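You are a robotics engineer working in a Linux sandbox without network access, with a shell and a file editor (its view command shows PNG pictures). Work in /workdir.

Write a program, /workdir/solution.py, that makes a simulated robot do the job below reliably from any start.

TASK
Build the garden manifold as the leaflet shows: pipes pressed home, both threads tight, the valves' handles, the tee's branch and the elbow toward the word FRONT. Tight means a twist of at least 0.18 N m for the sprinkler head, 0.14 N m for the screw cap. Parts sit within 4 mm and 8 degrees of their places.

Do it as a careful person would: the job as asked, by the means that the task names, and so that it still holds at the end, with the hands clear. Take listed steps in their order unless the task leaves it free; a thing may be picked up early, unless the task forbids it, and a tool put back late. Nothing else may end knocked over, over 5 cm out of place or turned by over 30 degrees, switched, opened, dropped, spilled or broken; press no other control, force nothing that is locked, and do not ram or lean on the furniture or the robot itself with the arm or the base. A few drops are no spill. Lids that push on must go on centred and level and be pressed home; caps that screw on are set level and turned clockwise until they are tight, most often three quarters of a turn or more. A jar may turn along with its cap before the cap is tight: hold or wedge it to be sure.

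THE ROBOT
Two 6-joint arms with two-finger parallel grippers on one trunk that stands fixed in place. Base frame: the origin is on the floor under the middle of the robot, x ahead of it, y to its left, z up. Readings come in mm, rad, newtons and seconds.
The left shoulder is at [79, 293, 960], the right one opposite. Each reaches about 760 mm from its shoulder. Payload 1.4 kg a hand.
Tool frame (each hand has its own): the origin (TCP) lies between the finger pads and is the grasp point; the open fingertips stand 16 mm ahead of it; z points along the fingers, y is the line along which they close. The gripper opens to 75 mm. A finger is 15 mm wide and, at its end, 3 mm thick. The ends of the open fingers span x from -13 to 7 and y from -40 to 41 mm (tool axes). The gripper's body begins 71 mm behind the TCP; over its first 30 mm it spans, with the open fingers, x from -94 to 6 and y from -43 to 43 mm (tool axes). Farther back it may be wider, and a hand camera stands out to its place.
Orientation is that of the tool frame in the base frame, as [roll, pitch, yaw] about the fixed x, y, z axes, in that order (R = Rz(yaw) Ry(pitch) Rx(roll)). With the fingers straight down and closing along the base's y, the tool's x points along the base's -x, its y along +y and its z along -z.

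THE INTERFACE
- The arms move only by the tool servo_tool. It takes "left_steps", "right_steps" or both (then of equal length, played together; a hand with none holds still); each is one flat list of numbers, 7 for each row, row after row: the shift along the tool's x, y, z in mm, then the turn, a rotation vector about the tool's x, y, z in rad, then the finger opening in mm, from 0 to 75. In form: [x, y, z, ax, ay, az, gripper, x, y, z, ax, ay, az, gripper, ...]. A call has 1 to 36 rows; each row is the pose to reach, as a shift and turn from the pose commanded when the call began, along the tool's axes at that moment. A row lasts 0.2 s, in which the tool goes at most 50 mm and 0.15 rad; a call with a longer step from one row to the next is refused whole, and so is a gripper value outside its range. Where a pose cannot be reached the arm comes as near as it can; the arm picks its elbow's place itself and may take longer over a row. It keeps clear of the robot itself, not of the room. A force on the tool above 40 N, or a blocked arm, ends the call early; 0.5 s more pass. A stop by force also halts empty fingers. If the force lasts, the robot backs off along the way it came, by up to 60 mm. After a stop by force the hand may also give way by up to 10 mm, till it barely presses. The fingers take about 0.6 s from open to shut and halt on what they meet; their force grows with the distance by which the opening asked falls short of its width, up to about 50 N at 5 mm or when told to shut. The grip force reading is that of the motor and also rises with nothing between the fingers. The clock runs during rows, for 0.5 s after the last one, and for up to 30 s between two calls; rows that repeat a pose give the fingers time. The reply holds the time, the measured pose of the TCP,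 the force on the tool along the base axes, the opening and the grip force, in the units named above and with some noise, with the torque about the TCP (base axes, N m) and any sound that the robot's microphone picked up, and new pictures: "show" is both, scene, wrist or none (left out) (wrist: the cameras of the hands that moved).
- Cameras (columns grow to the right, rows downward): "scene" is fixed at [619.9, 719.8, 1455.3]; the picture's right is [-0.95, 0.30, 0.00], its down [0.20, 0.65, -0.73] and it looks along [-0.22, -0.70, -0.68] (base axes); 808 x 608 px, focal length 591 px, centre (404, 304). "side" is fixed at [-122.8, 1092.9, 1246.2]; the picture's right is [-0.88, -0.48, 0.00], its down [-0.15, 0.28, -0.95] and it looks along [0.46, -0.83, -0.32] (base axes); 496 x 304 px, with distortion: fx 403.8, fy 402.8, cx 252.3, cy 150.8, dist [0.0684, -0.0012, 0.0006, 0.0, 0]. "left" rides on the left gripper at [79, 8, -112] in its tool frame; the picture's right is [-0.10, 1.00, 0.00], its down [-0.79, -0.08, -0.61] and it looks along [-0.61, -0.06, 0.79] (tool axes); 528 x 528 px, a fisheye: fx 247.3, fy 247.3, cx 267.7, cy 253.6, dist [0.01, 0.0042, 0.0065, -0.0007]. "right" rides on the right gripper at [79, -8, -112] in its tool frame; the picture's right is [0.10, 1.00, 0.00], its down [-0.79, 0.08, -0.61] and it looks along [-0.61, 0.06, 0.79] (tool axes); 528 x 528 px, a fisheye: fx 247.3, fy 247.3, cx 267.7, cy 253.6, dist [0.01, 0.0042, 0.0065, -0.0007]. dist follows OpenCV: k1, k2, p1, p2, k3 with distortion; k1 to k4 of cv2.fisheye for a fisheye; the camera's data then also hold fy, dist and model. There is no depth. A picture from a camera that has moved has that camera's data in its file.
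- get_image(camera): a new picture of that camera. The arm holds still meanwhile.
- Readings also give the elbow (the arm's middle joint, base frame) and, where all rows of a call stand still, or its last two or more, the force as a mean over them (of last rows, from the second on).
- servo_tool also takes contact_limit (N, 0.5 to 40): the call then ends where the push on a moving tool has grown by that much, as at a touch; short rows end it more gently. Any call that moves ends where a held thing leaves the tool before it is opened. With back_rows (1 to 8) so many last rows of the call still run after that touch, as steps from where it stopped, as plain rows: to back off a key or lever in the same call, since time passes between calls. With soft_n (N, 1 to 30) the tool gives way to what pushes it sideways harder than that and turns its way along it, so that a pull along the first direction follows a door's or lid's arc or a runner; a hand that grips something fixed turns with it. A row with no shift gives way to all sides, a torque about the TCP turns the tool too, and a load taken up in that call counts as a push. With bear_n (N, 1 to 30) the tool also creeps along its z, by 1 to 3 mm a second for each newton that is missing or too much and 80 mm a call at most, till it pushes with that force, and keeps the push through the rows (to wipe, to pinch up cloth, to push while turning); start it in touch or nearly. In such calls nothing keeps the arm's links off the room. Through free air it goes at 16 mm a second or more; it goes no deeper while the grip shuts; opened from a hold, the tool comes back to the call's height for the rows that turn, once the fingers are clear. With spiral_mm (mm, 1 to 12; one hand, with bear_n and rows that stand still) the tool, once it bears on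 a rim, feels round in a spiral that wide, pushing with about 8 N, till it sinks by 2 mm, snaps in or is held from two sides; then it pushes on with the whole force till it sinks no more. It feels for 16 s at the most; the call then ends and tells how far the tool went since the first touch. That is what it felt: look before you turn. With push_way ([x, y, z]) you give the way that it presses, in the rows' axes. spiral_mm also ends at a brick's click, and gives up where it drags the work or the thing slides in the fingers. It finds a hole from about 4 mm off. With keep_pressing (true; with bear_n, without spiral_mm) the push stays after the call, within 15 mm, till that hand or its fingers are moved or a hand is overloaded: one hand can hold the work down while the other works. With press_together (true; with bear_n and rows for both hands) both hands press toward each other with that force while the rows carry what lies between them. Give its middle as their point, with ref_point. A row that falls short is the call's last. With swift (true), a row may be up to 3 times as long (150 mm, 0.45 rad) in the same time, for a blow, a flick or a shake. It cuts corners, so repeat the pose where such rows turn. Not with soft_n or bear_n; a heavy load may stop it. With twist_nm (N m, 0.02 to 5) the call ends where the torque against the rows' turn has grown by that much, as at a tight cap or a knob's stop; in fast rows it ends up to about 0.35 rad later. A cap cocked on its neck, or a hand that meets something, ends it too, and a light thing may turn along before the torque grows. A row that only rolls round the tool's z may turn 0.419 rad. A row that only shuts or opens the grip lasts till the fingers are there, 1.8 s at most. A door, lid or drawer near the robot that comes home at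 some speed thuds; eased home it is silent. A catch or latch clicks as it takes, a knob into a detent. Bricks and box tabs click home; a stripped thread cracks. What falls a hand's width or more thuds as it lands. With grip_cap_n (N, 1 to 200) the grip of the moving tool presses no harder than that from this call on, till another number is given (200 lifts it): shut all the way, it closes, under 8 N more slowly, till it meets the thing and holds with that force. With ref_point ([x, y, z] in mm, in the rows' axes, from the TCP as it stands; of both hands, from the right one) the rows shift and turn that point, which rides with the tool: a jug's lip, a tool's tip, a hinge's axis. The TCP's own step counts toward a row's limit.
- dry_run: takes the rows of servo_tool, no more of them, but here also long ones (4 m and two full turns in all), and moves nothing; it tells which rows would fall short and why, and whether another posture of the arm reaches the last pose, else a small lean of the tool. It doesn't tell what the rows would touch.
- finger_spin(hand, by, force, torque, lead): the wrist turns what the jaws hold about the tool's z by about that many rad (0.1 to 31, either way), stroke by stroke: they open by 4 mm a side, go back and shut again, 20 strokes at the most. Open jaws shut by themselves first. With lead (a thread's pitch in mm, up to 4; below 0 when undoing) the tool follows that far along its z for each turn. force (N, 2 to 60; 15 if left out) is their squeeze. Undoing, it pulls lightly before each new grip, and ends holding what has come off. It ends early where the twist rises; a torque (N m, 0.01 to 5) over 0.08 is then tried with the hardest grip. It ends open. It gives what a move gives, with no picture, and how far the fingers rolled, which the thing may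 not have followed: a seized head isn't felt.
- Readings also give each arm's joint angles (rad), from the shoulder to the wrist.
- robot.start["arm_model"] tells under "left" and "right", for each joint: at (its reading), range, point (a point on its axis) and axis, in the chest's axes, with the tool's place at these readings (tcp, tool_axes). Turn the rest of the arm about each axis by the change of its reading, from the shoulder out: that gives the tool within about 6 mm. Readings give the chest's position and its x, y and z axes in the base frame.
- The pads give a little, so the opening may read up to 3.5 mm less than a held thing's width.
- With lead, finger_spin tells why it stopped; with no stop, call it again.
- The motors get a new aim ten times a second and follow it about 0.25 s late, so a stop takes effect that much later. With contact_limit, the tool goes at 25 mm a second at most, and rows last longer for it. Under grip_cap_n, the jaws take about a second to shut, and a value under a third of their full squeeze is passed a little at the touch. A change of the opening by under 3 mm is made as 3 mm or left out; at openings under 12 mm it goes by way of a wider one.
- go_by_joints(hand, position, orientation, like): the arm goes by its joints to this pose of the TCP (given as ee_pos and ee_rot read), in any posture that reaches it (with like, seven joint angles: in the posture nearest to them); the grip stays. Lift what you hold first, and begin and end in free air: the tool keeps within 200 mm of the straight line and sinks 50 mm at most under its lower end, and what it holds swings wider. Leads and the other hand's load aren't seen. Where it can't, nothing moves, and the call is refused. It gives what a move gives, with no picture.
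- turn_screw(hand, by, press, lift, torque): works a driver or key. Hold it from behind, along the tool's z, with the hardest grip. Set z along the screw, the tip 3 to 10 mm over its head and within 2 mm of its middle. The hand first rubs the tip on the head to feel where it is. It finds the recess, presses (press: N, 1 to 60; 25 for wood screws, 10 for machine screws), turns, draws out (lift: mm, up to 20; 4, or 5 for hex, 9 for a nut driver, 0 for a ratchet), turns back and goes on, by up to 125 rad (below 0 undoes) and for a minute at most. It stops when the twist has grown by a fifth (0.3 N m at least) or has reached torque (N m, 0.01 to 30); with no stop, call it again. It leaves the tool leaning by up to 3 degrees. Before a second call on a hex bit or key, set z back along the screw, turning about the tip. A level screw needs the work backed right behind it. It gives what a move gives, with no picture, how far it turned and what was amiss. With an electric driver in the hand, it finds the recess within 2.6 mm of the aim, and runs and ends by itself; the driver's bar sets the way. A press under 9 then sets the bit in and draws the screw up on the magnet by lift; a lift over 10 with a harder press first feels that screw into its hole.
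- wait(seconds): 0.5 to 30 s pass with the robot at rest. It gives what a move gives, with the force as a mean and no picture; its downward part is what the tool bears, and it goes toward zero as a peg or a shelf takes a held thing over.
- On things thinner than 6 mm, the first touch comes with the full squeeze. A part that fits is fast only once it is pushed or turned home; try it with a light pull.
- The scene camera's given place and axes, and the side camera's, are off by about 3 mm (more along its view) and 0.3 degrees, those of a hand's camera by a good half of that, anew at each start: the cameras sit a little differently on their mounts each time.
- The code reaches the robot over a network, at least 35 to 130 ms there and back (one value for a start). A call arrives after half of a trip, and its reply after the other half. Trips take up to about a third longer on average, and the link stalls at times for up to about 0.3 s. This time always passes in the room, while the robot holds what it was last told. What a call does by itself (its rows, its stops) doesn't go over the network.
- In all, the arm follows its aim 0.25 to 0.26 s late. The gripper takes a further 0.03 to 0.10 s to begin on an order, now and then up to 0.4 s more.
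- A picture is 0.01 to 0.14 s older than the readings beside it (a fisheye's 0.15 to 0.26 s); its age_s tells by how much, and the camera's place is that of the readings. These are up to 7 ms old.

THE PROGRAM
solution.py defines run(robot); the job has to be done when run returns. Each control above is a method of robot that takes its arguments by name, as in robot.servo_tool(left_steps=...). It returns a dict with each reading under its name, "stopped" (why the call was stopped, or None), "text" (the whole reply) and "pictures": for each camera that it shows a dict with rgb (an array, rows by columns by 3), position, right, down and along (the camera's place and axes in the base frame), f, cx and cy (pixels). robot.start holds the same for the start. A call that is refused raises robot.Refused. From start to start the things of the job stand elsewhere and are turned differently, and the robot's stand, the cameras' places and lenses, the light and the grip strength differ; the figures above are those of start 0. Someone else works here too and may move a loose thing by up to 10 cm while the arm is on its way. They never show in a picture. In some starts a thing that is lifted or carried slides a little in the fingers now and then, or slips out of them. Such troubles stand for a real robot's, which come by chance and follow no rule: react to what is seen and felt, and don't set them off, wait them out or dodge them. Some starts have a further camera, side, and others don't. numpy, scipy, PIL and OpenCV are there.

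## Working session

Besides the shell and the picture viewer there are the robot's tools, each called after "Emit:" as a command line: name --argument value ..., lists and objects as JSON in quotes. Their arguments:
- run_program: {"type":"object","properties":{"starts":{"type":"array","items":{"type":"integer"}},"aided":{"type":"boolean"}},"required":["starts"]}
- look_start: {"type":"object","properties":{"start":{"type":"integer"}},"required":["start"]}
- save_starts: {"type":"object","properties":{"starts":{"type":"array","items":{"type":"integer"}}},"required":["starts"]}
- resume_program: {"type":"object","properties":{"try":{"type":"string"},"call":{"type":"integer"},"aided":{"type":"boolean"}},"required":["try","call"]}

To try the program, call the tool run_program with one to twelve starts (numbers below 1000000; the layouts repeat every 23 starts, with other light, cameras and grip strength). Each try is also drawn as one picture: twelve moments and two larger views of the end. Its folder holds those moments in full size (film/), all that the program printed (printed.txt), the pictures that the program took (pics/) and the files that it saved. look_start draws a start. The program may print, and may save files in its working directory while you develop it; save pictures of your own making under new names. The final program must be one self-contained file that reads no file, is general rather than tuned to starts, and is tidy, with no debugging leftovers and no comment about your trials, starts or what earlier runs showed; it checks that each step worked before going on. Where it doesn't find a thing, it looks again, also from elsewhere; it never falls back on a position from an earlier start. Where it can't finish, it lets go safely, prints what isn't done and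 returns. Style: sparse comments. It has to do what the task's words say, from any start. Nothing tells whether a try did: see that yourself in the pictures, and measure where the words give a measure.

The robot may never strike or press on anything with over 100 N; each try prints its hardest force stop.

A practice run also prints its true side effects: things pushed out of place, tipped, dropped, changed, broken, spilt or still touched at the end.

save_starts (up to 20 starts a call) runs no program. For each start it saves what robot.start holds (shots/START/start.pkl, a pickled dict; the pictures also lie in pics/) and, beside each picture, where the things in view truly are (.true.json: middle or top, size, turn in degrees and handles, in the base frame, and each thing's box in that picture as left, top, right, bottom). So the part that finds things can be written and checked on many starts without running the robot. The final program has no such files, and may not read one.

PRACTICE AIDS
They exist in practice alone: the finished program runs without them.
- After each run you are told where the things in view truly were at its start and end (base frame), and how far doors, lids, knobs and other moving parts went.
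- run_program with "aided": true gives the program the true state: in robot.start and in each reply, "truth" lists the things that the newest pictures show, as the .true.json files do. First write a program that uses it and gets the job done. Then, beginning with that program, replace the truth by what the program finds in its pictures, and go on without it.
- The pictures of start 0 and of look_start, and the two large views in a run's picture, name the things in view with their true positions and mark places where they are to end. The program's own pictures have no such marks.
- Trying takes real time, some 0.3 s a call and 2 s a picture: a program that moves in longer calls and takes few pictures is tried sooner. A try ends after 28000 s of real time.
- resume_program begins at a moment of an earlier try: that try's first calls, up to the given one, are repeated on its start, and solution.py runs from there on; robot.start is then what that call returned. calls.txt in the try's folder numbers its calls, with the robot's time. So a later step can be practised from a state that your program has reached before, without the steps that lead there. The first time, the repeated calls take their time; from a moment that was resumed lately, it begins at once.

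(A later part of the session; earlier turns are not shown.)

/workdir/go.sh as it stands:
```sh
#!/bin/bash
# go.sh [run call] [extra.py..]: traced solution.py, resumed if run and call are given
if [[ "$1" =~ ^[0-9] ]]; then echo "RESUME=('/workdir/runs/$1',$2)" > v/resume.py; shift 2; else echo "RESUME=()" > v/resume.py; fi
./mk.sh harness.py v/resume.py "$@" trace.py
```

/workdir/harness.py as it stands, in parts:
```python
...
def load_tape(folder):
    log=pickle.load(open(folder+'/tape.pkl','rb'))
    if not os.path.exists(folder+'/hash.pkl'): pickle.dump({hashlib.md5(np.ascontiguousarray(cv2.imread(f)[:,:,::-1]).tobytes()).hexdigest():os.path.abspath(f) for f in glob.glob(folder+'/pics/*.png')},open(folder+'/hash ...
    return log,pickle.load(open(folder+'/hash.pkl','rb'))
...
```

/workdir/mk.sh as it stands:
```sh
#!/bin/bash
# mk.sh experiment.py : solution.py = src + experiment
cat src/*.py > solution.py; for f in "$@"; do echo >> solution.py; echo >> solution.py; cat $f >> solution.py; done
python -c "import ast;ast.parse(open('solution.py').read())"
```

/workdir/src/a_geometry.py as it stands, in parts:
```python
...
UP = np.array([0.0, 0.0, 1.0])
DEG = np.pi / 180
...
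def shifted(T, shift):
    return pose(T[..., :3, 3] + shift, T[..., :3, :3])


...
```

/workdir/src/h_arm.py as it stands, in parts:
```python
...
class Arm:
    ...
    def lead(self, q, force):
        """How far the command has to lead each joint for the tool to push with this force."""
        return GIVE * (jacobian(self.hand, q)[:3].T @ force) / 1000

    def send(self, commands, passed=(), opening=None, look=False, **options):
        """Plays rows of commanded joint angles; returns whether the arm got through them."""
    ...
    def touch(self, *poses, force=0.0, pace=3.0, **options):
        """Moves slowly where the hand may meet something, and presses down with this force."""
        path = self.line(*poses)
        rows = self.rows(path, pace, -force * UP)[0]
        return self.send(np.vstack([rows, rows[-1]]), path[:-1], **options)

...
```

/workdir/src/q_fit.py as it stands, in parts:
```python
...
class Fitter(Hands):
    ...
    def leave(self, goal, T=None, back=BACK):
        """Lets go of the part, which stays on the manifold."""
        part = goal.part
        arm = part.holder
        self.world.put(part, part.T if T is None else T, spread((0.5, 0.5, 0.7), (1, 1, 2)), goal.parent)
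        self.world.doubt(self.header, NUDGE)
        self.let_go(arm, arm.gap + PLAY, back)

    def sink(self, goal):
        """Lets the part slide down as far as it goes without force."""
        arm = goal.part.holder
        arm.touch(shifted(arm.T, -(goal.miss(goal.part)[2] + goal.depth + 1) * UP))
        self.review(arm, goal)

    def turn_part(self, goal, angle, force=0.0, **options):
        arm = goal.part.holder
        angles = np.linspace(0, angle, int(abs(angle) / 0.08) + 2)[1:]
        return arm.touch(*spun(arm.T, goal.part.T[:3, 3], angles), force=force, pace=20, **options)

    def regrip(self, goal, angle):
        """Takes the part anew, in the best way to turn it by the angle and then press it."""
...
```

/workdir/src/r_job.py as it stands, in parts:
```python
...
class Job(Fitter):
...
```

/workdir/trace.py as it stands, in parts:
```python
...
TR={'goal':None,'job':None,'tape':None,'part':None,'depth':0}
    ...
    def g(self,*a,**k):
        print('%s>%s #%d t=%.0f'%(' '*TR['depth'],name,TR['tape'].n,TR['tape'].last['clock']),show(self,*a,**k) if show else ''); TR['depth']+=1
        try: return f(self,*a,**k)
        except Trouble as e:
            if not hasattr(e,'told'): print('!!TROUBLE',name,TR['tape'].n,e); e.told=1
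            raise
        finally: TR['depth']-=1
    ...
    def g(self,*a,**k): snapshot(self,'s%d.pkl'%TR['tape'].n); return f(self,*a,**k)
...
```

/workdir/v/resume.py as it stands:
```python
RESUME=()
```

```bash
cd /workdir; grep HEARD runs/022_start63/out.txt | cut -c1-120; sed -n '/ 207r /,$p' runs/022_start63/out.txt | cut -c1-190 | head -22; python - <<'E'
from pv import *
log,files=load_tape('runs/022_start63')
for n in list(range(157,174)):
    r=log[n][2]
    print(n,r['right_ee_pos'],r['right_wrist_force'],[(t['name'][:8],t['centre'],t['foot_top_z'],t['yaw'],t['tilt']) for t in r.get('truth',[]) if 'adaptor' in t['name']][:1] if r.get('pictures') else '')
print([t for t in log[171][2]['truth'] if 'adaptor' in t['name'] or 'long' in t['name']])
E
```

```text
    42l pulse20<press_home g20.7 F(-0 1 2) Tz0.00 miss(-2.6 1.3 -20.8) lean1.2 HEARD snap
    64l pulse20<press_home g21.0 F(-1 1 2) Tz-0.04 miss(-7.3 10.6 -37.8) lean24.6 HEARD snap
    101l pulse20<press_home g20.7 F(-4 1 1) Tz0.06 miss(0.0 0.8 -22.5) lean0.0 HEARD snap
    125l pulse20<press_home g21.0 F(-2 2 2) Tz-0.03 miss(-1.8 -0.3 -22.4) lean0.6 HEARD snap
    207r touch<enter g26.0 F(-4 4 5) Tz0.03 miss(-11.4 5.8 -2.1) lean2.0 askew1.7
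    208r enter<advance g26.0 F(0 4 -2) Tz-0.05 miss(-15.6 1.3 -0.4) lean2.6 askew1.7
    209r enter<advance g26.0 F(-2 3 1) Tz-0.03 miss(-14.5 0.2 -1.0) lean2.6 askew1.6
    210r touch<enter g26.0 F(-3 3 4) Tz0.04 miss(-9.1 -3.1 -2.5) lean1.3 askew1.0
    211r enter<advance g26.0 F(-1 2 -2) Tz-0.02 miss(-12.7 -8.1 -0.8) lean2.7 askew1.0
    212r enter<advance g26.0 F(-4 1 0) Tz0.01 miss(-12.6 -8.1 -1.6) lean2.7 askew0.9
    213r touch<enter g26.0 F(-4 1 5) Tz0.03 miss(-10.4 -7.8 -2.2) lean2.3 askew0.9
    214r enter<advance g26.0 F(0 3 -2) Tz0.00 miss(-11.2 -9.8 -0.8) lean2.6 askew0.7
    215r enter<advance g26.0 F(-4 -1 -3) Tz-0.02 miss(-15.0 -15.8 0.4) lean5.1 askew-0.3
    216r watch<review g26.0 F(-3 -2 -3) Tz-0.03 miss(-13.1 -13.4 0.3) lean3.2 askew0.7 hand(29.5 -0.2 13.1) s55 T(-1.3 0.8 -1.2) t3 y-86.0 |1 T(0.0 -23.9 0.6) t0 y-87.0
      sure blue valve 37
      sure blue valve 37
      sure short pipe -46
      sure header 4
!!TROUBLE enter 216 the header is not where it was
 >recover #216 t=547 
 >find_header #216 t=547 
    217r travel<park g26.3 F(1 0 -11) Tz0.02
!!TROUBLE find_header 217 no clear way for the left arm
 >recover #217 t=550 
 >find_header #217 t=550 
!!TROUBLE find_header 217 no clear way for the left arm
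157 [435.9, 170.4, 932.5] [1.3, 2.1, -0.1] 
158 [433.6, 170.0, 920.0] [1.4, 2.9, 0.5] 
159 [434.7, 169.6, 905.2] [1.1, 0.0, 1.2] 
160 [435.1, 169.3, 905.3] [1.6, 1.9, 0.3] [('threaded', [437.0, 170.0, 885.0], [861.0, 909.0], -43.0, 2)]
161 [434.7, 168.8, 904.5] [3.1, 2.5, 3.8] 
162 [434.0, 169.1, 903.2] [-2.3, -3.2, 0.0] 
163 [435.2, 168.8, 903.4] [0.5, -0.2, 4.5] 
164 [434.6, 169.3, 903.9] [2.7, 1.9, 4.3] 
165 [434.2, 169.2, 902.7] [-3.0, -3.4, 1.8] 
166 [434.6, 168.7, 901.9] [-5.0, -5.4, 2.9] 
167 [434.6, 168.4, 902.1] [-2.7, -3.7, 1.7] 
168 [434.1, 169.0, 902.1] [-3.2, -4.1, 1.3] 
169 [434.4, 168.7, 902.4] [-2.6, -3.5, 1.8] 
170 [433.5, 169.4, 901.8] [-3.9, -6.1, 3.9] 
171 [433.8, 169.4, 903.1] [-2.8, -2.6, 1.8] [('threaded', [437.0, 171.0, 885.0], [861.0, 909.0], -43.0, 1)]
172 [432.5, 167.5, 896.9] [-1.0, -0.5, -0.1] 
173 [418.9, 150.4, 913.5] [0.4, 0.9, -0.5] [('threaded', [437.0, 170.0, 885.0], [862.0, 908.0], -43.0, 0)]
[{'name': 'threaded adaptor', 'centre': [437.0, 171.0, 885.0], 'size': [31.0, 36.0, 46.0], 'yaw': -43.0, 'tilt': 1, 'foot_top_z': [861.0, 909.0]}, {'name': 'long pipe', 'centre': [444.0, -85.0, 828.0], 'size': [22.0, 22.0, 115.0], 'yaw': -133.0, 'tilt': 0, 'foot_top_z': [770.0, 885.0]}, {'name': 'long pipe', 'centre': [436.0, 170.0, 828.0], 'size': [22.0, 22.0, 115.0], 'yaw': -110.0, 'tilt': 0, 'foot_top_z': [770.0, 885.0]}]
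```

```bash
cd /workdir; ls runs/022_start63/s1[5-7]*.pkl; cat > x7.py <<'E'
def _go(self):
    goal=next(g for g in self.goals if not g.done); TR['goal']=goal; part=goal.part
    self.sink(goal); self.regrip(goal,0); arm=part.holder; arm.sounds=''
    def press(F,rows):
        q=arm.q; top=q+arm.lead(q,-F*UP); arm.send(np.vstack([np.linspace(arm.command,top,6)[1:],[top]*rows])); print('   mean',arm.robot.last.get(arm.hand+'_mean force'),arm.robot.last[arm.hand+'_ee_pos'])
        arm.send(np.linspace(arm.command,q+arm.lead(q,-2*UP),6)[1:],look=True)
    for F in (12,22,30,35):
        press(F,10)
        if 'snap' in arm.sounds: break
    for k in range(9):
        if 'snap' in arm.sounds: break
        self.turn_part(goal,-8*DEG); press(28,3)
    arm.touch(shifted(arm.T,8*UP),look=True)
    self.leave(goal)
Job.build=_go
Job.regain=lambda *a:None
E
./go.sh 022_start63 158 x7.py
```

```text
runs/022_start63/s152.pkl
runs/022_start63/s158.pkl
runs/022_start63/s173.pkl
```

Emit:
resume_program --try "022_start63" --call 158 --aided true

```text
start 63: the program ran to its end; ended at 534 s after 51 calls; force stops 0; side effects: none; picture: runs/023_start63/film.png
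truly, at the start (base frame, mm): manifold header middle [418.0, -41.0, 767.0], turned -84.0 degrees; threaded adaptor middle [501.0, -313.0, 752.0], turned -92.0 degrees; rubber washer middle [331.0, -351.0, 738.0], turned -94.0 degrees; blue-handled stop valve middle [506.0, -362.0, 768.0], turned -94.0 degrees; red-handled stop valve middle [502.0, -417.0, 768.0], turned -94.0 degrees; banded tee middle [495.0, -471.0, 768.0], turned -94.0 degrees; hose tail middle [421.0, -384.0, 756.0], turned -94.0 degrees; spout elbow middle [403.0, -438.0, 756.0], turned -94.0 degrees; stop end middle [490.0, -516.0, 744.0], turned -106.0 degrees; long pipe middle [524.0, 328.0, 786.0], turned -89.0 degrees; short pipe middle [461.0, 327.0, 769.0], turned -89.0 degrees; short pipe middle [429.0, 263.0, 769.0], turned -89.0 degrees; long pipe middle [492.0, 264.0, 786.0], turned -89.0 degrees; sprinkler head middle [328.0, -405.0, 751.0], turned -94.0 degrees; screw cap middle [281.0, -453.0, 736.0], turned 154.0 degrees; stub pipe middle [335.0, 325.0, 760.0], turned -89.0 degrees
truly, at the end (base frame, mm): manifold header middle [442.0, 0.0, 767.0], turned -88.0 degrees; threaded adaptor middle [436.0, 170.0, 885.0], turned -114.0 degrees; rubber washer middle [331.0, -351.0, 738.0], turned -94.0 degrees; blue-handled stop valve middle [507.0, -362.0, 768.0], turned -93.0 degrees; red-handled stop valve middle [502.0, -417.0, 768.0], turned -94.0 degrees; banded tee middle [495.0, -471.0, 768.0], turned -94.0 degrees; hose tail middle [421.0, -384.0, 756.0], turned -94.0 degrees; spout elbow middle [403.0, -438.0, 756.0], turned -94.0 degrees; stop end middle [490.0, -516.0, 744.0], turned -106.0 degrees; long pipe middle [444.0, -85.0, 828.0], turned -133.0 degrees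; short pipe middle [442.0, 0.0, 810.0], turned -126.0 degrees; short pipe middle [439.0, 85.0, 810.0], turned -132.0 degrees; long pipe middle [436.0, 170.0, 828.0], turned -110.0 degrees; sprinkler head middle [328.0, -405.0, 751.0], turned -94.0 degrees; screw cap middle [281.0, -453.0, 736.0], turned 154.0 degrees; stub pipe middle [334.0, 325.0, 760.0], turned -89.0 degrees
```

```bash
cd /workdir; grep -v -E 'sure |grasp<|close_in' runs/023_start63/out.txt | cut -c1-170 | sed 's/ |.*//'
```

```text
    159r touch<sink g30.2 F(-0 1 3) Tz-0.03 miss(0.0 -0.3 -11.1) lean0.7
    160r watch<review g30.2 F(0 2 3) Tz-0.05 miss(-0.0 -0.2 -11.2) lean0.7 hand(5.8 -0.1 12.3) s59 T(-0.5 1.7 0.1) t1 y-43.0
>regrip #160 t=429 
 >leave #160 t=429 
    161r let_go<leave g46.2 F(1 1 0) Tz0.01 miss(-0.0 -0.2 -11.2) lean0.7
    162r let_go<leave g46.2 F(3 2 0) Tz0.02 miss(0.0 -0.3 -11.3) lean0.6 s13 T(-1.5 1.1 -11.9) t0 y-43.0
 >grab #162 t=432 adaptor L at(438 169 874) axis(-0.0 -0.0 1.0) tilt7 reach399 grip(0 0 28) cost0.2 play16
    163r travel<park g46.2 F(0 1 -0) Tz0.02 miss(0.0 -0.3 -11.3) lean0.6
    164l travel<grab g47.0 F(0 0 1) Tz-0.01 miss(-2.7 0.4 -14.2) lean2.1 s49 T(2.2 -0.0 -8.3) t0 y-43.0
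    165l grab<regrip g47.0 F(1 -0 1) Tz-0.01 miss(-1.5 -0.4 -17.8) lean1.3 s57 T(0.5 0.7 -4.4) t0 y-43.0
    171l press<_go g30.2 F(0 0 13) Tz-0.05 miss(-0.7 -0.5 -22.3) lean0.2
   mean [0.05, -0.33, 13.18] [435.4, 169.7, 888.0]
    172l press<_go g30.2 F(-0 -1 4) Tz0.02 miss(0.0 -0.5 -21.9) lean0.4 hand(-0.2 0.2 4.2) s44 T(-1.5 0.7 -0.2) t0 y-43.0
    173l press<_go g30.2 F(1 -1 24) Tz-0.02 miss(-2.7 0.5 -25.6) lean0.6
   mean [0.42, -0.43, 24.32] [433.3, 170.6, 885.4]
    174l press<_go g30.2 F(-0 -0 2) Tz-0.04 miss(0.2 -0.7 -22.2) lean0.4 hand(-0.4 0.2 4.4) s43 T(-1.7 0.9 0.0) t0 y-43.0
    175l press<_go g30.2 F(-2 -0 30) Tz0.01 miss(-3.9 0.7 -30.9) lean1.4
   mean [-1.14, -0.32, 30.03] [432.5, 171.2, 880.4]
    176l press<_go g30.2 F(-1 -0 4) Tz-0.02 miss(0.2 -0.6 -22.5) lean0.5 hand(-0.4 0.2 4.5) s47 T(-0.9 0.7 0.3) t0 y-43.0
    177l press<_go g30.2 F(0 1 36) Tz-0.02 miss(-3.7 0.9 -31.8) lean1.6
   mean [-0.6, -0.17, 35.97] [432.5, 171.1, 879.6]
    178l press<_go g30.2 F(-1 -0 2) Tz0.02 miss(0.3 -0.7 -22.6) lean0.4 hand(-0.5 0.2 4.6) s46 T(-1.0 0.8 0.3) t0 y-43.0
    179l touch<turn_part g30.2 F(-1 1 1) Tz0.05 miss(0.3 0.3 -22.4) lean0.5
    180l press<_go g30.2 F(1 -1 29) Tz0.00 miss(-3.6 1.3 -30.8) lean1.5
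   mean [0.08, -0.43, 29.05] [432.7, 170.9, 880.8]
    181l press<_go g30.2 F(0 0 4) Tz-0.03 miss(0.3 -0.1 -22.7) lean0.5 hand(-0.5 0.2 4.6) s42 T(-1.9 0.2 0.4) t0 y-51.0
    182l touch<turn_part g30.2 F(2 -0 3) Tz-0.02 miss(0.7 0.2 -22.4) lean0.8
    183l press<_go g30.2 F(1 -1 30) Tz0.01 miss(-3.7 1.3 -31.1) lean1.5
   mean [0.63, -1.08, 29.47] [433.0, 171.3, 880.5]
    184l press<_go g30.2 F(-1 -1 0) Tz0.01 miss(0.4 0.0 -22.7) lean0.8 hand(-0.6 0.2 4.7) s40 T(-2.0 -0.0 0.4) t0 y-59.0
    185l touch<turn_part g30.2 F(-3 1 -0) Tz0.02 miss(1.0 0.6 -22.9) lean1.0
    186l press<_go g30.2 F(1 -2 30) Tz0.00 miss(-3.4 1.5 -30.8) lean1.6
   mean [0.57, -1.46, 28.83] [433.5, 171.4, 880.9]
    187l press<_go g30.2 F(1 -1 4) Tz0.02 miss(0.6 0.1 -22.8) lean0.9 hand(-0.6 0.2 4.6) s36 T(-1.3 0.9 0.5) t0 y-67.0
    188l touch<turn_part g30.2 F(-1 0 1) Tz0.02 miss(0.3 0.6 -22.7) lean1.3
    189l press<_go g30.2 F(1 -0 29) Tz-0.03 miss(-3.8 0.9 -31.3) lean1.9
   mean [-0.19, -1.05, 28.8] [433.8, 171.0, 880.4]
    190l press<_go g30.2 F(1 -1 4) Tz0.02 miss(0.3 -0.3 -22.7) lean1.2 hand(-0.6 0.2 4.7) s33 T(-2.2 0.1 0.4) t0 y-74.0
    191l touch<turn_part g30.2 F(-2 -0 0) Tz0.02 miss(0.1 0.4 -22.7) lean1.7
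    192l press<_go g30.2 F(-1 -0 28) Tz-0.01 miss(-3.9 1.2 -31.3) lean2.3
   mean [-0.91, -0.32, 28.11] [434.1, 170.9, 880.3]
    193l press<_go g30.2 F(-0 -1 2) Tz-0.04 miss(-0.0 -0.3 -22.8) lean1.7 hand(-0.6 0.2 4.7) s30 T(-1.1 -0.0 0.4) t1 y-82.0
    194l touch<turn_part g30.2 F(-2 0 3) Tz0.04 miss(0.3 0.3 -22.7) lean2.1
    195l press<_go g30.2 F(-1 -1 29) Tz0.03 miss(-3.8 1.6 -31.1) lean2.7
   mean [-0.34, -0.78, 28.12] [434.6, 170.8, 880.5]
    196l press<_go g30.2 F(1 0 4) Tz0.02 miss(0.0 -0.6 -22.7) lean2.1 hand(-0.6 0.2 4.7) s33 T(-1.3 1.2 0.3) t1 y-90.0
    197l touch<turn_part g30.2 F(-1 0 0) Tz0.02 miss(-0.1 -0.3 -22.6) lean2.4
    198l press<_go g30.2 F(-1 0 28) Tz0.03 miss(-4.2 0.2 -31.1) lean3.1
   mean [-1.13, -0.71, 28.15] [435.1, 170.7, 880.5]
    199l press<_go g30.2 F(0 0 4) Tz-0.01 miss(-0.2 -1.0 -22.7) lean2.3 hand(-0.6 0.2 4.7) s25 T(-1.2 0.5 0.3) t1 y-98.0
    200l touch<turn_part g30.2 F(-2 -1 1) Tz0.05 miss(0.0 -0.1 -22.7) lean2.7
    201l press<_go g30.2 F(-0 -0 28) Tz0.01 miss(-4.3 1.0 -31.1) lean3.4
   mean [0.22, -0.61, 28.65] [435.3, 170.5, 880.5]
    202l press<_go g30.2 F(1 -1 3) Tz0.04 miss(-0.4 -0.9 -22.8) lean2.7 hand(-0.6 0.2 4.7) s28 T(-1.2 1.3 0.3) t1 y-106.0
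    203l touch<turn_part g30.2 F(-0 1 1) Tz0.02 miss(-0.1 -0.4 -22.5) lean2.9
    204l press<_go g30.2 F(-1 -1 28) Tz0.00 miss(-4.4 0.1 -31.1) lean3.7
   mean [-0.22, -0.39, 27.8] [435.9, 170.1, 880.4]
    205l press<_go g30.2 F(-1 -0 2) Tz0.03 miss(-0.5 -0.9 -22.7) lean2.8 hand(-0.5 0.2 4.6) s30 T(-1.2 0.3 0.2) t1 y-114.0
    206l touch<_go g30.2 F(0 0 -2) Tz-0.01 miss(-0.9 -0.9 -17.5) lean2.8 hand(-0.5 0.2 4.5) s29 T(-1.8 0.2 -0.1) t1 y-114.0
>leave #206 t=527 
    207l let_go<leave g46.2 F(-0 -0 0) Tz-0.02 miss(-0.9 -0.9 -17.5) lean2.8
    208l let_go<leave g46.2 F(-1 0 -1) Tz0.03 miss(-1.0 -0.3 -18.6) lean2.7 s41 T(-2.1 -1.6 -3.5) t0 y-114.0
>withdraw #208 t=530 
    209l travel<park g46.2 F(1 -0 1) Tz0.01 miss(-1.0 -0.3 -18.6) lean2.7
END calls 209 clock 533.9 cpu 5
```

```bash
cd /workdir && ls && wc -l src/*.py
```

```text
D.json
D1.json
armfit.py
calib.pkl
calib.py
calib1.pkl
cam.py
col1.py
col2.py
colours.npy
colours.pkl
dev.py
dv.py
dv2.py
ed.py
exp_common.py
fric.npy
go.sh
harness.py
kin.py
leaf.py
mk.sh
models_dev.py
o1.txt
o2.txt
pics
pv.py
reg.pkl
reg.py
runs
sheet.py
shots
solution.py
src
start0
t1.py
t10.py
t11.py
t2.py
t3.py
t4.py
t5.py
t6.py
t7.py
t8.py
t9.py
trace.py
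v
x1.py
x2.py
x3.py
x4.py
x5.py
x6.py
x7.py
x_common.py
x_fric.py
x_fric2.py
x_survey.py
zoom.py
    81 src/a_geometry.py
   146 src/b_shapes.py
    83 src/bb_parts.py
    65 src/c_camera.py
    78 src/cc_colour.py
    76 src/d_outline.py
    54 src/e_kinematics.py
    72 src/f_match.py
    96 src/g_world.py
   197 src/h_arm.py
    61 src/i_clear.py
    98 src/j_grips.py
   259 src/k_find.py
    52 src/l_paths.py
   183 src/m_cell.py
   138 src/n_routes.py
    36 src/o_joints.py
   111 src/p_hands.py
   143 src/q_fit.py
    95 src/r_job.py
  2124 total
```

View /workdir/start0/pics/000_scene.png

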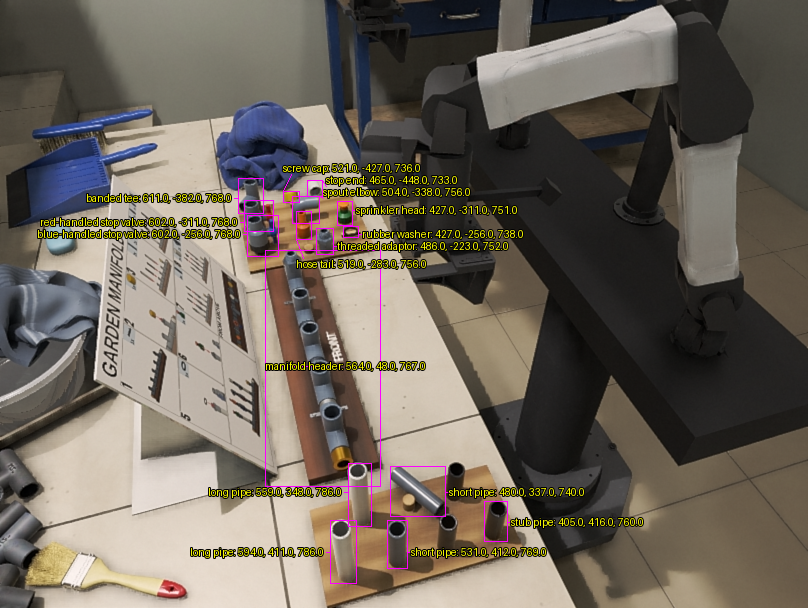

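```bash
cd /workdir && cat src/a_geometry.py src/b_shapes.py src/bb_parts.py src/c_camera.py
```

```text
from copy import copy
from functools import lru_cache
from itertools import product

import cv2
import numpy as np
from scipy.linalg import block_diag
from scipy.sparse.csgraph import dijkstra
from scipy.spatial import ConvexHull
from scipy.spatial.transform import Rotation

UP = np.array([0.0, 0.0, 1.0])
DEG = np.pi / 180


class Trouble(Exception):
    """A step has not worked."""


# ---------------------------------------------------------------- rigid poses (4 x 4, mm)

def unit(v):
    v = np.asarray(v, float)
    return v / np.maximum(np.linalg.norm(v, axis=-1, keepdims=True), 1e-12)


def norm(v):
    return np.linalg.norm(v, axis=-1)


def dot(a, b):
    return np.einsum('...i,...i->...', a, b)


def wrap(angle):
    return (angle + np.pi) % (2 * np.pi) - np.pi


def pose(shift=(0, 0, 0), rotation=np.eye(3)):
    shift, rotation = np.asarray(shift, float), np.asarray(rotation, float)
    T = np.zeros(np.broadcast_shapes(shift.shape[:-1], rotation.shape[:-2]) + (4, 4))
    T[..., :3, :3], T[..., :3, 3], T[..., 3, 3] = rotation, shift, 1
    return T


def turn(axis, angle):
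    """Pose turned about axis 0, 1 or 2; angle may be an array."""
    angle = np.asarray(angle, float)
    T = np.zeros(angle.shape + (4, 4)) + np.eye(4)
    i, j = (axis + 1) % 3, (axis + 2) % 3
    T[..., i, i] = T[..., j, j] = np.cos(angle)
    T[..., j, i], T[..., i, j] = np.sin(angle), -np.sin(angle)
    return T


def inverse(T):
    R = np.swapaxes(T[..., :3, :3], -1, -2)
    return pose(-(R @ T[..., :3, 3:])[..., 0], R)


def apply(T, points):
    return np.asarray(points, float) @ np.swapaxes(T[..., :3, :3], -1, -2) + (
        T[..., None, :3, 3] if T.ndim > 2 else T[:3, 3])


def nudged(T, step):
    """T shifted by step[:3] and turned about its own origin by step[3:], in base axes."""
    return pose(T[..., :3, 3] + step[:3], Rotation.from_rotvec(step[3:]).as_matrix() @ T[..., :3, :3])


def offset(T, start):
    """The step that nudges start into T."""
    return np.r_[T[:3, 3] - start[:3, 3], Rotation.from_matrix(T[:3, :3] @ start[:3, :3].T).as_rotvec()]


def shifted(T, shift):
    return pose(T[..., :3, 3] + shift, T[..., :3, :3])


def angle_between(a, b):
    return np.arccos(np.clip(dot(unit(a), unit(b)), -1, 1))


# ---------------------------------------------------------------- shapes

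TABLE, WOOD, PLANK, GREY, BLACK, WHITE, YELLOW, ORANGE, GREEN, RED, BLUE, BRASS, ROBOT, HOLE, UNKNOWN = range(15)


def lathe(sections, origin=(0, 0, 0), axis=UP, bores=(0, 0), inside=HOLE):
    """Cones on one axis, each (from, to, radius, radius, material); bores show as discs on the ends."""
    origin, axis = np.array(origin, float), np.array(axis, float)
    ends = (sections[0][0], sections[-1][1])
    discs = [(z - 0.03, z + 0.03, r, r, inside) for z, r in zip(ends, bores) if r]
    return [('cone', origin + a * axis, origin + b * axis, ra, rb, material)
            for a, b, ra, rb, material in list(sections) + discs]


def block(corners, material):
    return [('block', np.array(corners, float), material)]


def box(xs, ys, zs, material):
    return block([(x, y, z) for x in xs for y in ys for z in zs], material)


def hexagon(zs, radius, material, x=0.0):
    return block([(x + radius * np.sin(k * np.pi / 3), radius * np.cos(k * np.pi / 3), z)
                  for k in range(6) for z in zs], material)


class Shape:
    """A union of cones and convex blocks, which can be ray-cast and outlined."""

    def __init__(self, solids):
        cones = [s[1:] for s in solids if s[0] == 'cone']
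        blocks = [s[1:] for s in solids if s[0] == 'block']
        self.a, b = (np.array([c[k] for c in cones]).reshape(-1, 3) for k in (0, 1))
        self.ra, self.rb = (np.array([c[k] for c in cones], float) for k in (2, 3))
        self.axis, self.length = unit(b - self.a), norm(b - self.a)
        self.side = unit(np.cross(self.axis, [0.48, 0.6, 0.64]))
        self.material = np.array([s[-1] for s in cones + blocks])
        centres = list((self.a + b) / 2)
        radii = list(np.hypot(self.length / 2, np.maximum(self.ra, self.rb)))
        self.planes, edges, self.facets = np.zeros((len(blocks), 20, 4)) + [0, 0, 1, 1e5], [], []
        for k, (corners, _) in enumerate(blocks):
            hull = ConvexHull(corners)
            self.planes[k, :len(hull.equations)] = hull.equations * [1, 1, 1, -1]
            edges += [corners[list(pair)] for pair in sorted(
                tuple(np.intersect1d(hull.simplices[i], hull.simplices[j]))
                for i, near in enumerate(hull.neighbors) for j in near
                if i < j and hull.equations[i, :3] @ hull.equations[j, :3] < 0.9999)]
            self.facets += list(corners[hull.simplices])
            centres.append(corners.mean(0))
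            radii.append(norm(corners - centres[-1]).max())
        self.edges = np.array(edges).reshape(-1, 2, 3)
        self.centres, self.radii = np.array(centres), np.array(radii)
        self.points = self.lines(None, 2.5)[0]
        self.centre, self.half = (self.points.min(0) + self.points.max(0)) / 2, np.ptp(self.points, axis=0) / 2
        self.radius = norm(self.points - self.centre).max()
        grid = self.centre + self.half * np.random.default_rng(0).uniform(-1, 1, (300, 3))
        self.core = grid[self.distances(grid).min(1) < 0]

    def distances(self, points):
        """Signed distance from each point to each solid."""
        z = points @ self.axis.T - dot(self.a, self.axis)
        r = np.sqrt(np.abs(dot(points, points)[:, None] - 2 * points @ self.a.T + dot(self.a, self.a) - z * z))
        side = r - self.ra - (self.rb - self.ra) * np.clip(z / self.length, 0, 1)
        end = np.abs(z - self.length / 2) - self.length / 2
        cones = np.hypot(np.maximum(side, 0), np.maximum(end, 0)) + np.minimum(np.maximum(side, end), 0)
        blocks = [(points @ planes[:, :3].T - planes[:, 3]).max(1) for planes in self.planes]
        return np.column_stack([cones] + blocks)

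    def skin(self, spacing):
        """Points all over the surface."""
        points = [self.lines(None, spacing)[0]]
        for a, axis, side, length, ra, rb in zip(self.a, self.axis, self.side, self.length, self.ra, self.rb):
            for s in np.linspace(0, 1, int(length / spacing) + 2)[1:-1]:
                r = ra + s * (rb - ra)
                angles = np.arange(0, 2 * np.pi, spacing / max(r, spacing))[:, None]
                points.append(a + s * length * axis + r * (np.cos(angles) * side + np.sin(angles) * np.cross(axis, side)))
        for corners in self.facets:
            n = int(norm(corners - np.roll(corners, 1, 0)).max() / spacing) + 1
            points.append(np.array([(i, j, n - i - j) for i in range(n + 1) for j in range(n + 1 - i)]) / n @ corners)
        points = np.concatenate(points)
        points = points[self.distances(points).min(1) > -0.5]
        return points[np.sort(np.unique(np.round(points / spacing), axis=0, return_index=True)[1])]

    def cast(self, eye, rays):
        """Distance and solid that each ray meets first."""
        distance, solid = np.full(len(rays), np.inf), np.full(len(rays), -1)
        to = self.centres - eye
        reach = dot(to, to) - (self.radii + 0.1) ** 2
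        ray, hit = np.nonzero(rays @ to.T > np.where(reach > 0, np.sqrt(np.abs(reach)), -np.inf))
        cone = hit < len(self.a)
        t = np.empty(len(ray))
        with np.errstate(all='ignore'):
            t[cone] = self.cast_cones(eye, rays[ray[cone]], hit[cone])
            planes = self.planes[hit[~cone] - len(self.a)]
            slope = dot(planes[..., :3], rays[ray[~cone], None]) + 1e-12
            cross = (planes[..., 3] - planes[..., :3] @ eye) / slope
            enter, leave = np.where(slope < 0, cross, -np.inf), np.where(slope > 0, cross, np.inf).min(1)
            t[~cone] = np.where((enter.max(1) < leave) & (enter.max(1) > 0), enter.max(1), np.inf)
        order = np.argsort(-t)[np.count_nonzero(np.isinf(t)):]
        distance[ray[order]], solid[ray[order]] = t[order], hit[order]
        return distance, solid

    def cast_cones(self, eye, d, k):
        o, u, ra, rb, length = eye - self.a[k], self.axis[k], self.ra[k], self.rb[k], self.length[k]
        oz, dz, od, oo, slope = dot(o, u), dot(d, u), dot(o, d), dot(o, o), (rb - ra) / length
        r0 = ra + slope * oz
        a, b, c = 1 - dz * dz * (1 + slope * slope), od - oz * dz - slope * dz * r0, oo - oz * oz - r0 * r0
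        t = (-b - np.sqrt(b * b - a * c)) / a
        z = oz + t * dz
        options = [np.where((z >= 0) & (z <= length) & (t > 0), t, np.inf)]
        for z, r in ((0, ra), (length, rb)):
            t = (z - oz) / dz
            options.append(np.where((oo + 2 * t * od + t * t - z * z <= r * r) & (t > 0), t, np.inf))
        return np.min(options, 0)

    def lines(self, eye, spacing):
        """Points and tangents on all rims and edges, and on the cones' flanks as seen from eye."""
        def divide(lengths):
            counts = np.round(lengths / spacing).astype(int)
            index = np.repeat(np.arange(len(counts)), counts)
            return index, ((np.arange(counts.sum()) - (np.cumsum(counts) - counts)[index] + 0.5)
                           / counts[index])[:, None]

        other, b = np.cross(self.axis, self.side), self.a + self.axis * self.length[:, None]
        points, tangents, segments = [], [], [self.edges]
        for centre, r in ((self.a, self.ra), (b, self.rb)):
            k, s = divide(2 * np.pi * r)
            cos, sin = np.cos(2 * np.pi * s), np.sin(2 * np.pi * s)
            points.append(centre[k] + r[k, None] * (cos * self.side[k] + sin * other[k]))
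            tangents.append(cos * other[k] - sin * self.side[k])
        if eye is not None:
            o = eye - self.a
            oz = dot(o, self.axis)
            out = o - oz[:, None] * self.axis
            cos = (self.ra + (self.rb - self.ra) / self.length * oz) / np.maximum(norm(out), 1e-6)
            seen, out = np.abs(cos) < 1, unit(out)
            for sign in (-1, 1):
                way = cos[:, None] * out + sign * np.sqrt(np.abs(1 - cos ** 2))[:, None] * np.cross(self.axis, out)
                segments.append(np.stack([self.a + self.ra[:, None] * way, b + self.rb[:, None] * way], 1)[seen])
        start, end = np.concatenate(segments).transpose(1, 0, 2)
        k, s = divide(norm(end - start))
        return (np.concatenate(points + [start[k] + s * (end - start)[k]]),
                np.concatenate(tangents + [unit(end - start)[k]]))


# ---------------------------------------------------------------- the kit (z along a part, front at -y)

PIPE, FITTING, BORE = 10.8, 13.35, 11.3
FRONT = (0, -1, 0)
OUTLETS = (-170.0, -85.0, 0.0, 85.0, 170.0)
SOCKET_TOP, BOARD_TOP = 73.0, 8.5


def pipe(length, material):
    return lathe([(0, length, PIPE, PIPE, material)], bores=(9.1, 9.1))


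def valve(handle):
    return (lathe([(0, 12.4, FITTING, FITTING, GREY), (12.4, 25.8, 19.7, 19.7, BLACK), (25.8, 52, 18.5, 18.5, GREY),
                   (52, 58, 18.5, FITTING, GREY), (58, 78, FITTING, FITTING, GREY)], bores=(BORE, BORE))
            + lathe([(15, 23.8, 9, 9, GREY), (23.8, 34.9, 10.3, 10.3, handle)], (0, 0, 42.3), FRONT)
            + box((-4, 4), (-34.8, -27.7), (15.5, 69.1), handle))


def elbow():
    solids = (lathe([(0, 26, FITTING, FITTING, GREY)], bores=(BORE, 0))
              + lathe([(14, 39.8, FITTING, FITTING, GREY)], (0, 0, 40), FRONT, (0, BORE)))
    for a in np.radians([15, 45, 75]):
        solids += lathe([(-7, 7, 13.15, 13.15, GREY)], (0, 14 * np.cos(a) - 14, 26 + 14 * np.sin(a)),
                        (0, -np.sin(a), np.cos(a)))
    return solids


def header():
    tees = [(x - 38.7, x + 38.7, FITTING, FITTING, GREY) for x in OUTLETS]
    solids = box(*SLABS['header'][0], PLANK) + lathe(
        [(-229.1, -210.2, 13, 13, BRASS), (-210.2, 211, PIPE, PIPE, GREY)] + tees
        + [(211, 226, FITTING, FITTING, WHITE)], (0, 0, 33.3), (1, 0, 0))
    for x in OUTLETS[:4]:
        solids += lathe([(33.3, SOCKET_TOP, FITTING, FITTING, GREY)], (x, 0, 0), bores=(0, BORE))
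    return (solids + hexagon((73, 81.3), 16.5, GREY, OUTLETS[4])
            + lathe([(33.3, 73, FITTING, FITTING, GREY), (81.3, 93.1, 9.8, 9.8, GREY)], (OUTLETS[4], 0, 0), UP, (0, 7)))


def board(name, pegs, radius, height):
    return sum([box(*slab, WOOD) for slab in SLABS[name]]
               + [lathe([(BOARD_TOP, BOARD_TOP + height, radius, radius, WOOD)], (x, y, 0)) for x, y in pegs], [])


SLABS = {'header': [((-230, 230), (-49.7, 49.7), (0, 17.3))],
         'fittings board': [((-110, 110), (-124.9, 124.9), (0, BOARD_TOP)),
                            ((-58.5, -50.5), (-107.7, -68.7), (BOARD_TOP, 16.6))],
         'pipe board': [((-62.5, 62.5), (-125.6, 125.6), (0, BOARD_TOP))]}
FITTING_PEGS = [(x, 86.9) for x in (-54.5, 0.5, 55.5)] + [(x, 3.9) for x in (-82.5, -27.5, 27.5, 82.5)]
PIPE_PEGS = [(-32, 94), (32, 61), (-32, 31), (32, -2), (-32, -32), (32, -65), (-32, -95)]
SHAPES = {name: Shape(solids) for name, solids in {
    'header': header(),
    'fittings board': board('fittings board', FITTING_PEGS, 10, 12),
    'pipe board': board('pipe board', PIPE_PEGS, 8, 16),
    'long pipe': pipe(115, WHITE),
    'short pipe': pipe(80, GREY),
    'stub pipe': pipe(62, BLACK),
    'blue valve': valve(BLUE),
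    'red valve': valve(RED),
    'tee': (lathe([(0, 10.1, 13.5, 13.5, BLACK), (10.1, 78, FITTING, FITTING, GREY)], bores=(BORE, BORE))
            + lathe([(0, 39.6, FITTING, FITTING, GREY)], (0, 0, 39.4), FRONT, (0, BORE))),
    'elbow': elbow(),
    'adaptor': (lathe([(0, 23.4, FITTING, FITTING, GREY), (32.7, 46.4, 9.7, 9.7, GREY)], bores=(BORE, 6.7))
                + hexagon((23.4, 32.7), 17.9, GREY)),
    'hose tail': lathe([(0, 27, FITTING, FITTING, ORANGE), (27, 30.6, FITTING, 7.1, ORANGE),
                        (30.6, 55, 7.1, 7.1, ORANGE)], bores=(BORE, 5)),
    'sprinkler head': lathe([(0, 17.3, 15.9, 15.9, GREEN), (17.3, 22.3, 15.9, 9, GREEN), (22.3, 30.3, 9, 9, GREEN),
                             (30.3, 41.5, 6, 6, ORANGE), (41.5, 42, 11, 11, ORANGE), (42, 45, 11, 1, ORANGE)],
                            bores=(10, 0)),
    'screw cap': lathe([(0, 17.6, 15.6, 15.6, YELLOW), (17.6, 19, 15.6, 13, YELLOW)], bores=(10, 0)),
    'stop end': lathe([(0, 25.6, FITTING, FITTING, WHITE), (25.6, 29.5, FITTING, 1, WHITE)], bores=(BORE, 0)),
    'washer': lathe([(0, 3, 15.5, 15.5, BLACK)], bores=(10.5, 10.5), inside=UNKNOWN),
}.items()}
FINGER = np.array([(6.4, 0, 14.7), (-5.6, 0, 15.3), (-23.4, 0, -6.9), (-44.7, 0, -46.7), (15, 0, -68),
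                   (5.2, 2.2, 16.1), (3.5, 25.2, -49.9), (15.1, 17, -65.7), (-46.5, 8.7, -50)])


@lru_cache(None)
def gripper(gap):
    return Shape(sum((block((FINGER + [0, gap / 2, 0]) * [1, side, 1], ROBOT) for side in (-1, 1)),
                     box((-95, -8), (-50, 50), (-200, -62), ROBOT)))


# ---------------------------------------------------------------- cameras

class View:
    """A picture with its lens; T is the camera's pose."""

    def __init__(self, picture):
        axes = np.column_stack([picture[k] for k in ('right', 'down', 'along')])
        self.T = pose(picture['position'], Rotation.from_matrix(axes).as_matrix())
        self.focal = np.array([picture['f'], picture.get('fy', picture['f'])])
        self.middle = np.array([picture['cx'], picture['cy']])
        self.fisheye = picture.get('model') == 'fisheye'
        self.dist = np.array(picture.get('dist', np.zeros(5)), float)
        self.rgb = np.asarray(picture['rgb'], np.float32)
        self.size, self.palette, self.hands = np.array(self.rgb.shape[1::-1]), None, []

    @property
    def eye(self):
        return self.T[:3, 3]

    def moved(self, move):
        """The same picture as if the robot had been elsewhere by this motion."""
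        view = copy(self)
        view.T, view.hands = move @ self.T, [Body('hand', hand.shape, move @ hand.T) for hand in self.hands]
        return view

    def project(self, points, T=None):
        p = apply(inverse(self.T if T is None else T), points)
        xy, z, k = p[..., :2], p[..., 2:], self.dist
        if self.fisheye:
            r = norm(xy)[..., None] + 1e-9
            angle = np.arctan2(r, z)
            a = np.minimum(angle, 1.3) ** 2
            xy = xy / r * angle * (1 + a * (k[0] + a * (k[1] + a * (k[2] + a * k[3]))))
        else:
            xy = xy / np.maximum(z, 1e-3)
            a = np.minimum(dot(xy, xy), 1.0)[..., None]
            xy = xy * (1 + a * (k[0] + a * k[1]))
        return xy * self.focal + self.middle

    def rays(self, pixels):
        xy, k = (np.asarray(pixels, float) - self.middle) / self.focal, self.dist
        bent = r = norm(xy)[..., None] + 1e-9
        for _ in range(4):
            a = np.minimum(r, 1.3) ** 2
            r = bent / (1 + a * (k[0] + a * (k[1] + self.fisheye * a * (k[2] + a * k[3]))))
        angle = r if self.fisheye else np.arctan(r)
        return np.concatenate([xy / bent * np.sin(angle), np.cos(angle)], -1) @ self.T[:3, :3].T

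    def inside(self, pixels, margin=3):
        good = ((pixels > margin) & (pixels < self.size - 1 - margin)).all(-1)
        return good & (norm(pixels - self.middle) < 272 - margin) if self.fisheye else good

    def may_show(self, body):
        to = body.centre - self.eye
        return norm(to) < 330 + body.shape.radius and (
            angle_between(to, self.T[:3, 2]) < 1.1 + body.shape.radius / norm(to))


def sample(image, pixels):
    flat = np.asarray(pixels, np.float32).reshape(-1, 2)
    padded = np.resize(flat, (len(flat) // 1024 + 1, 1024, 2))
    values = cv2.remap(image, padded, None, cv2.INTER_LINEAR, borderMode=cv2.BORDER_REPLICATE)
    return values.reshape((-1,) + image.shape[2:])[:len(flat)].reshape(pixels.shape[:-1] + image.shape[2:])
```

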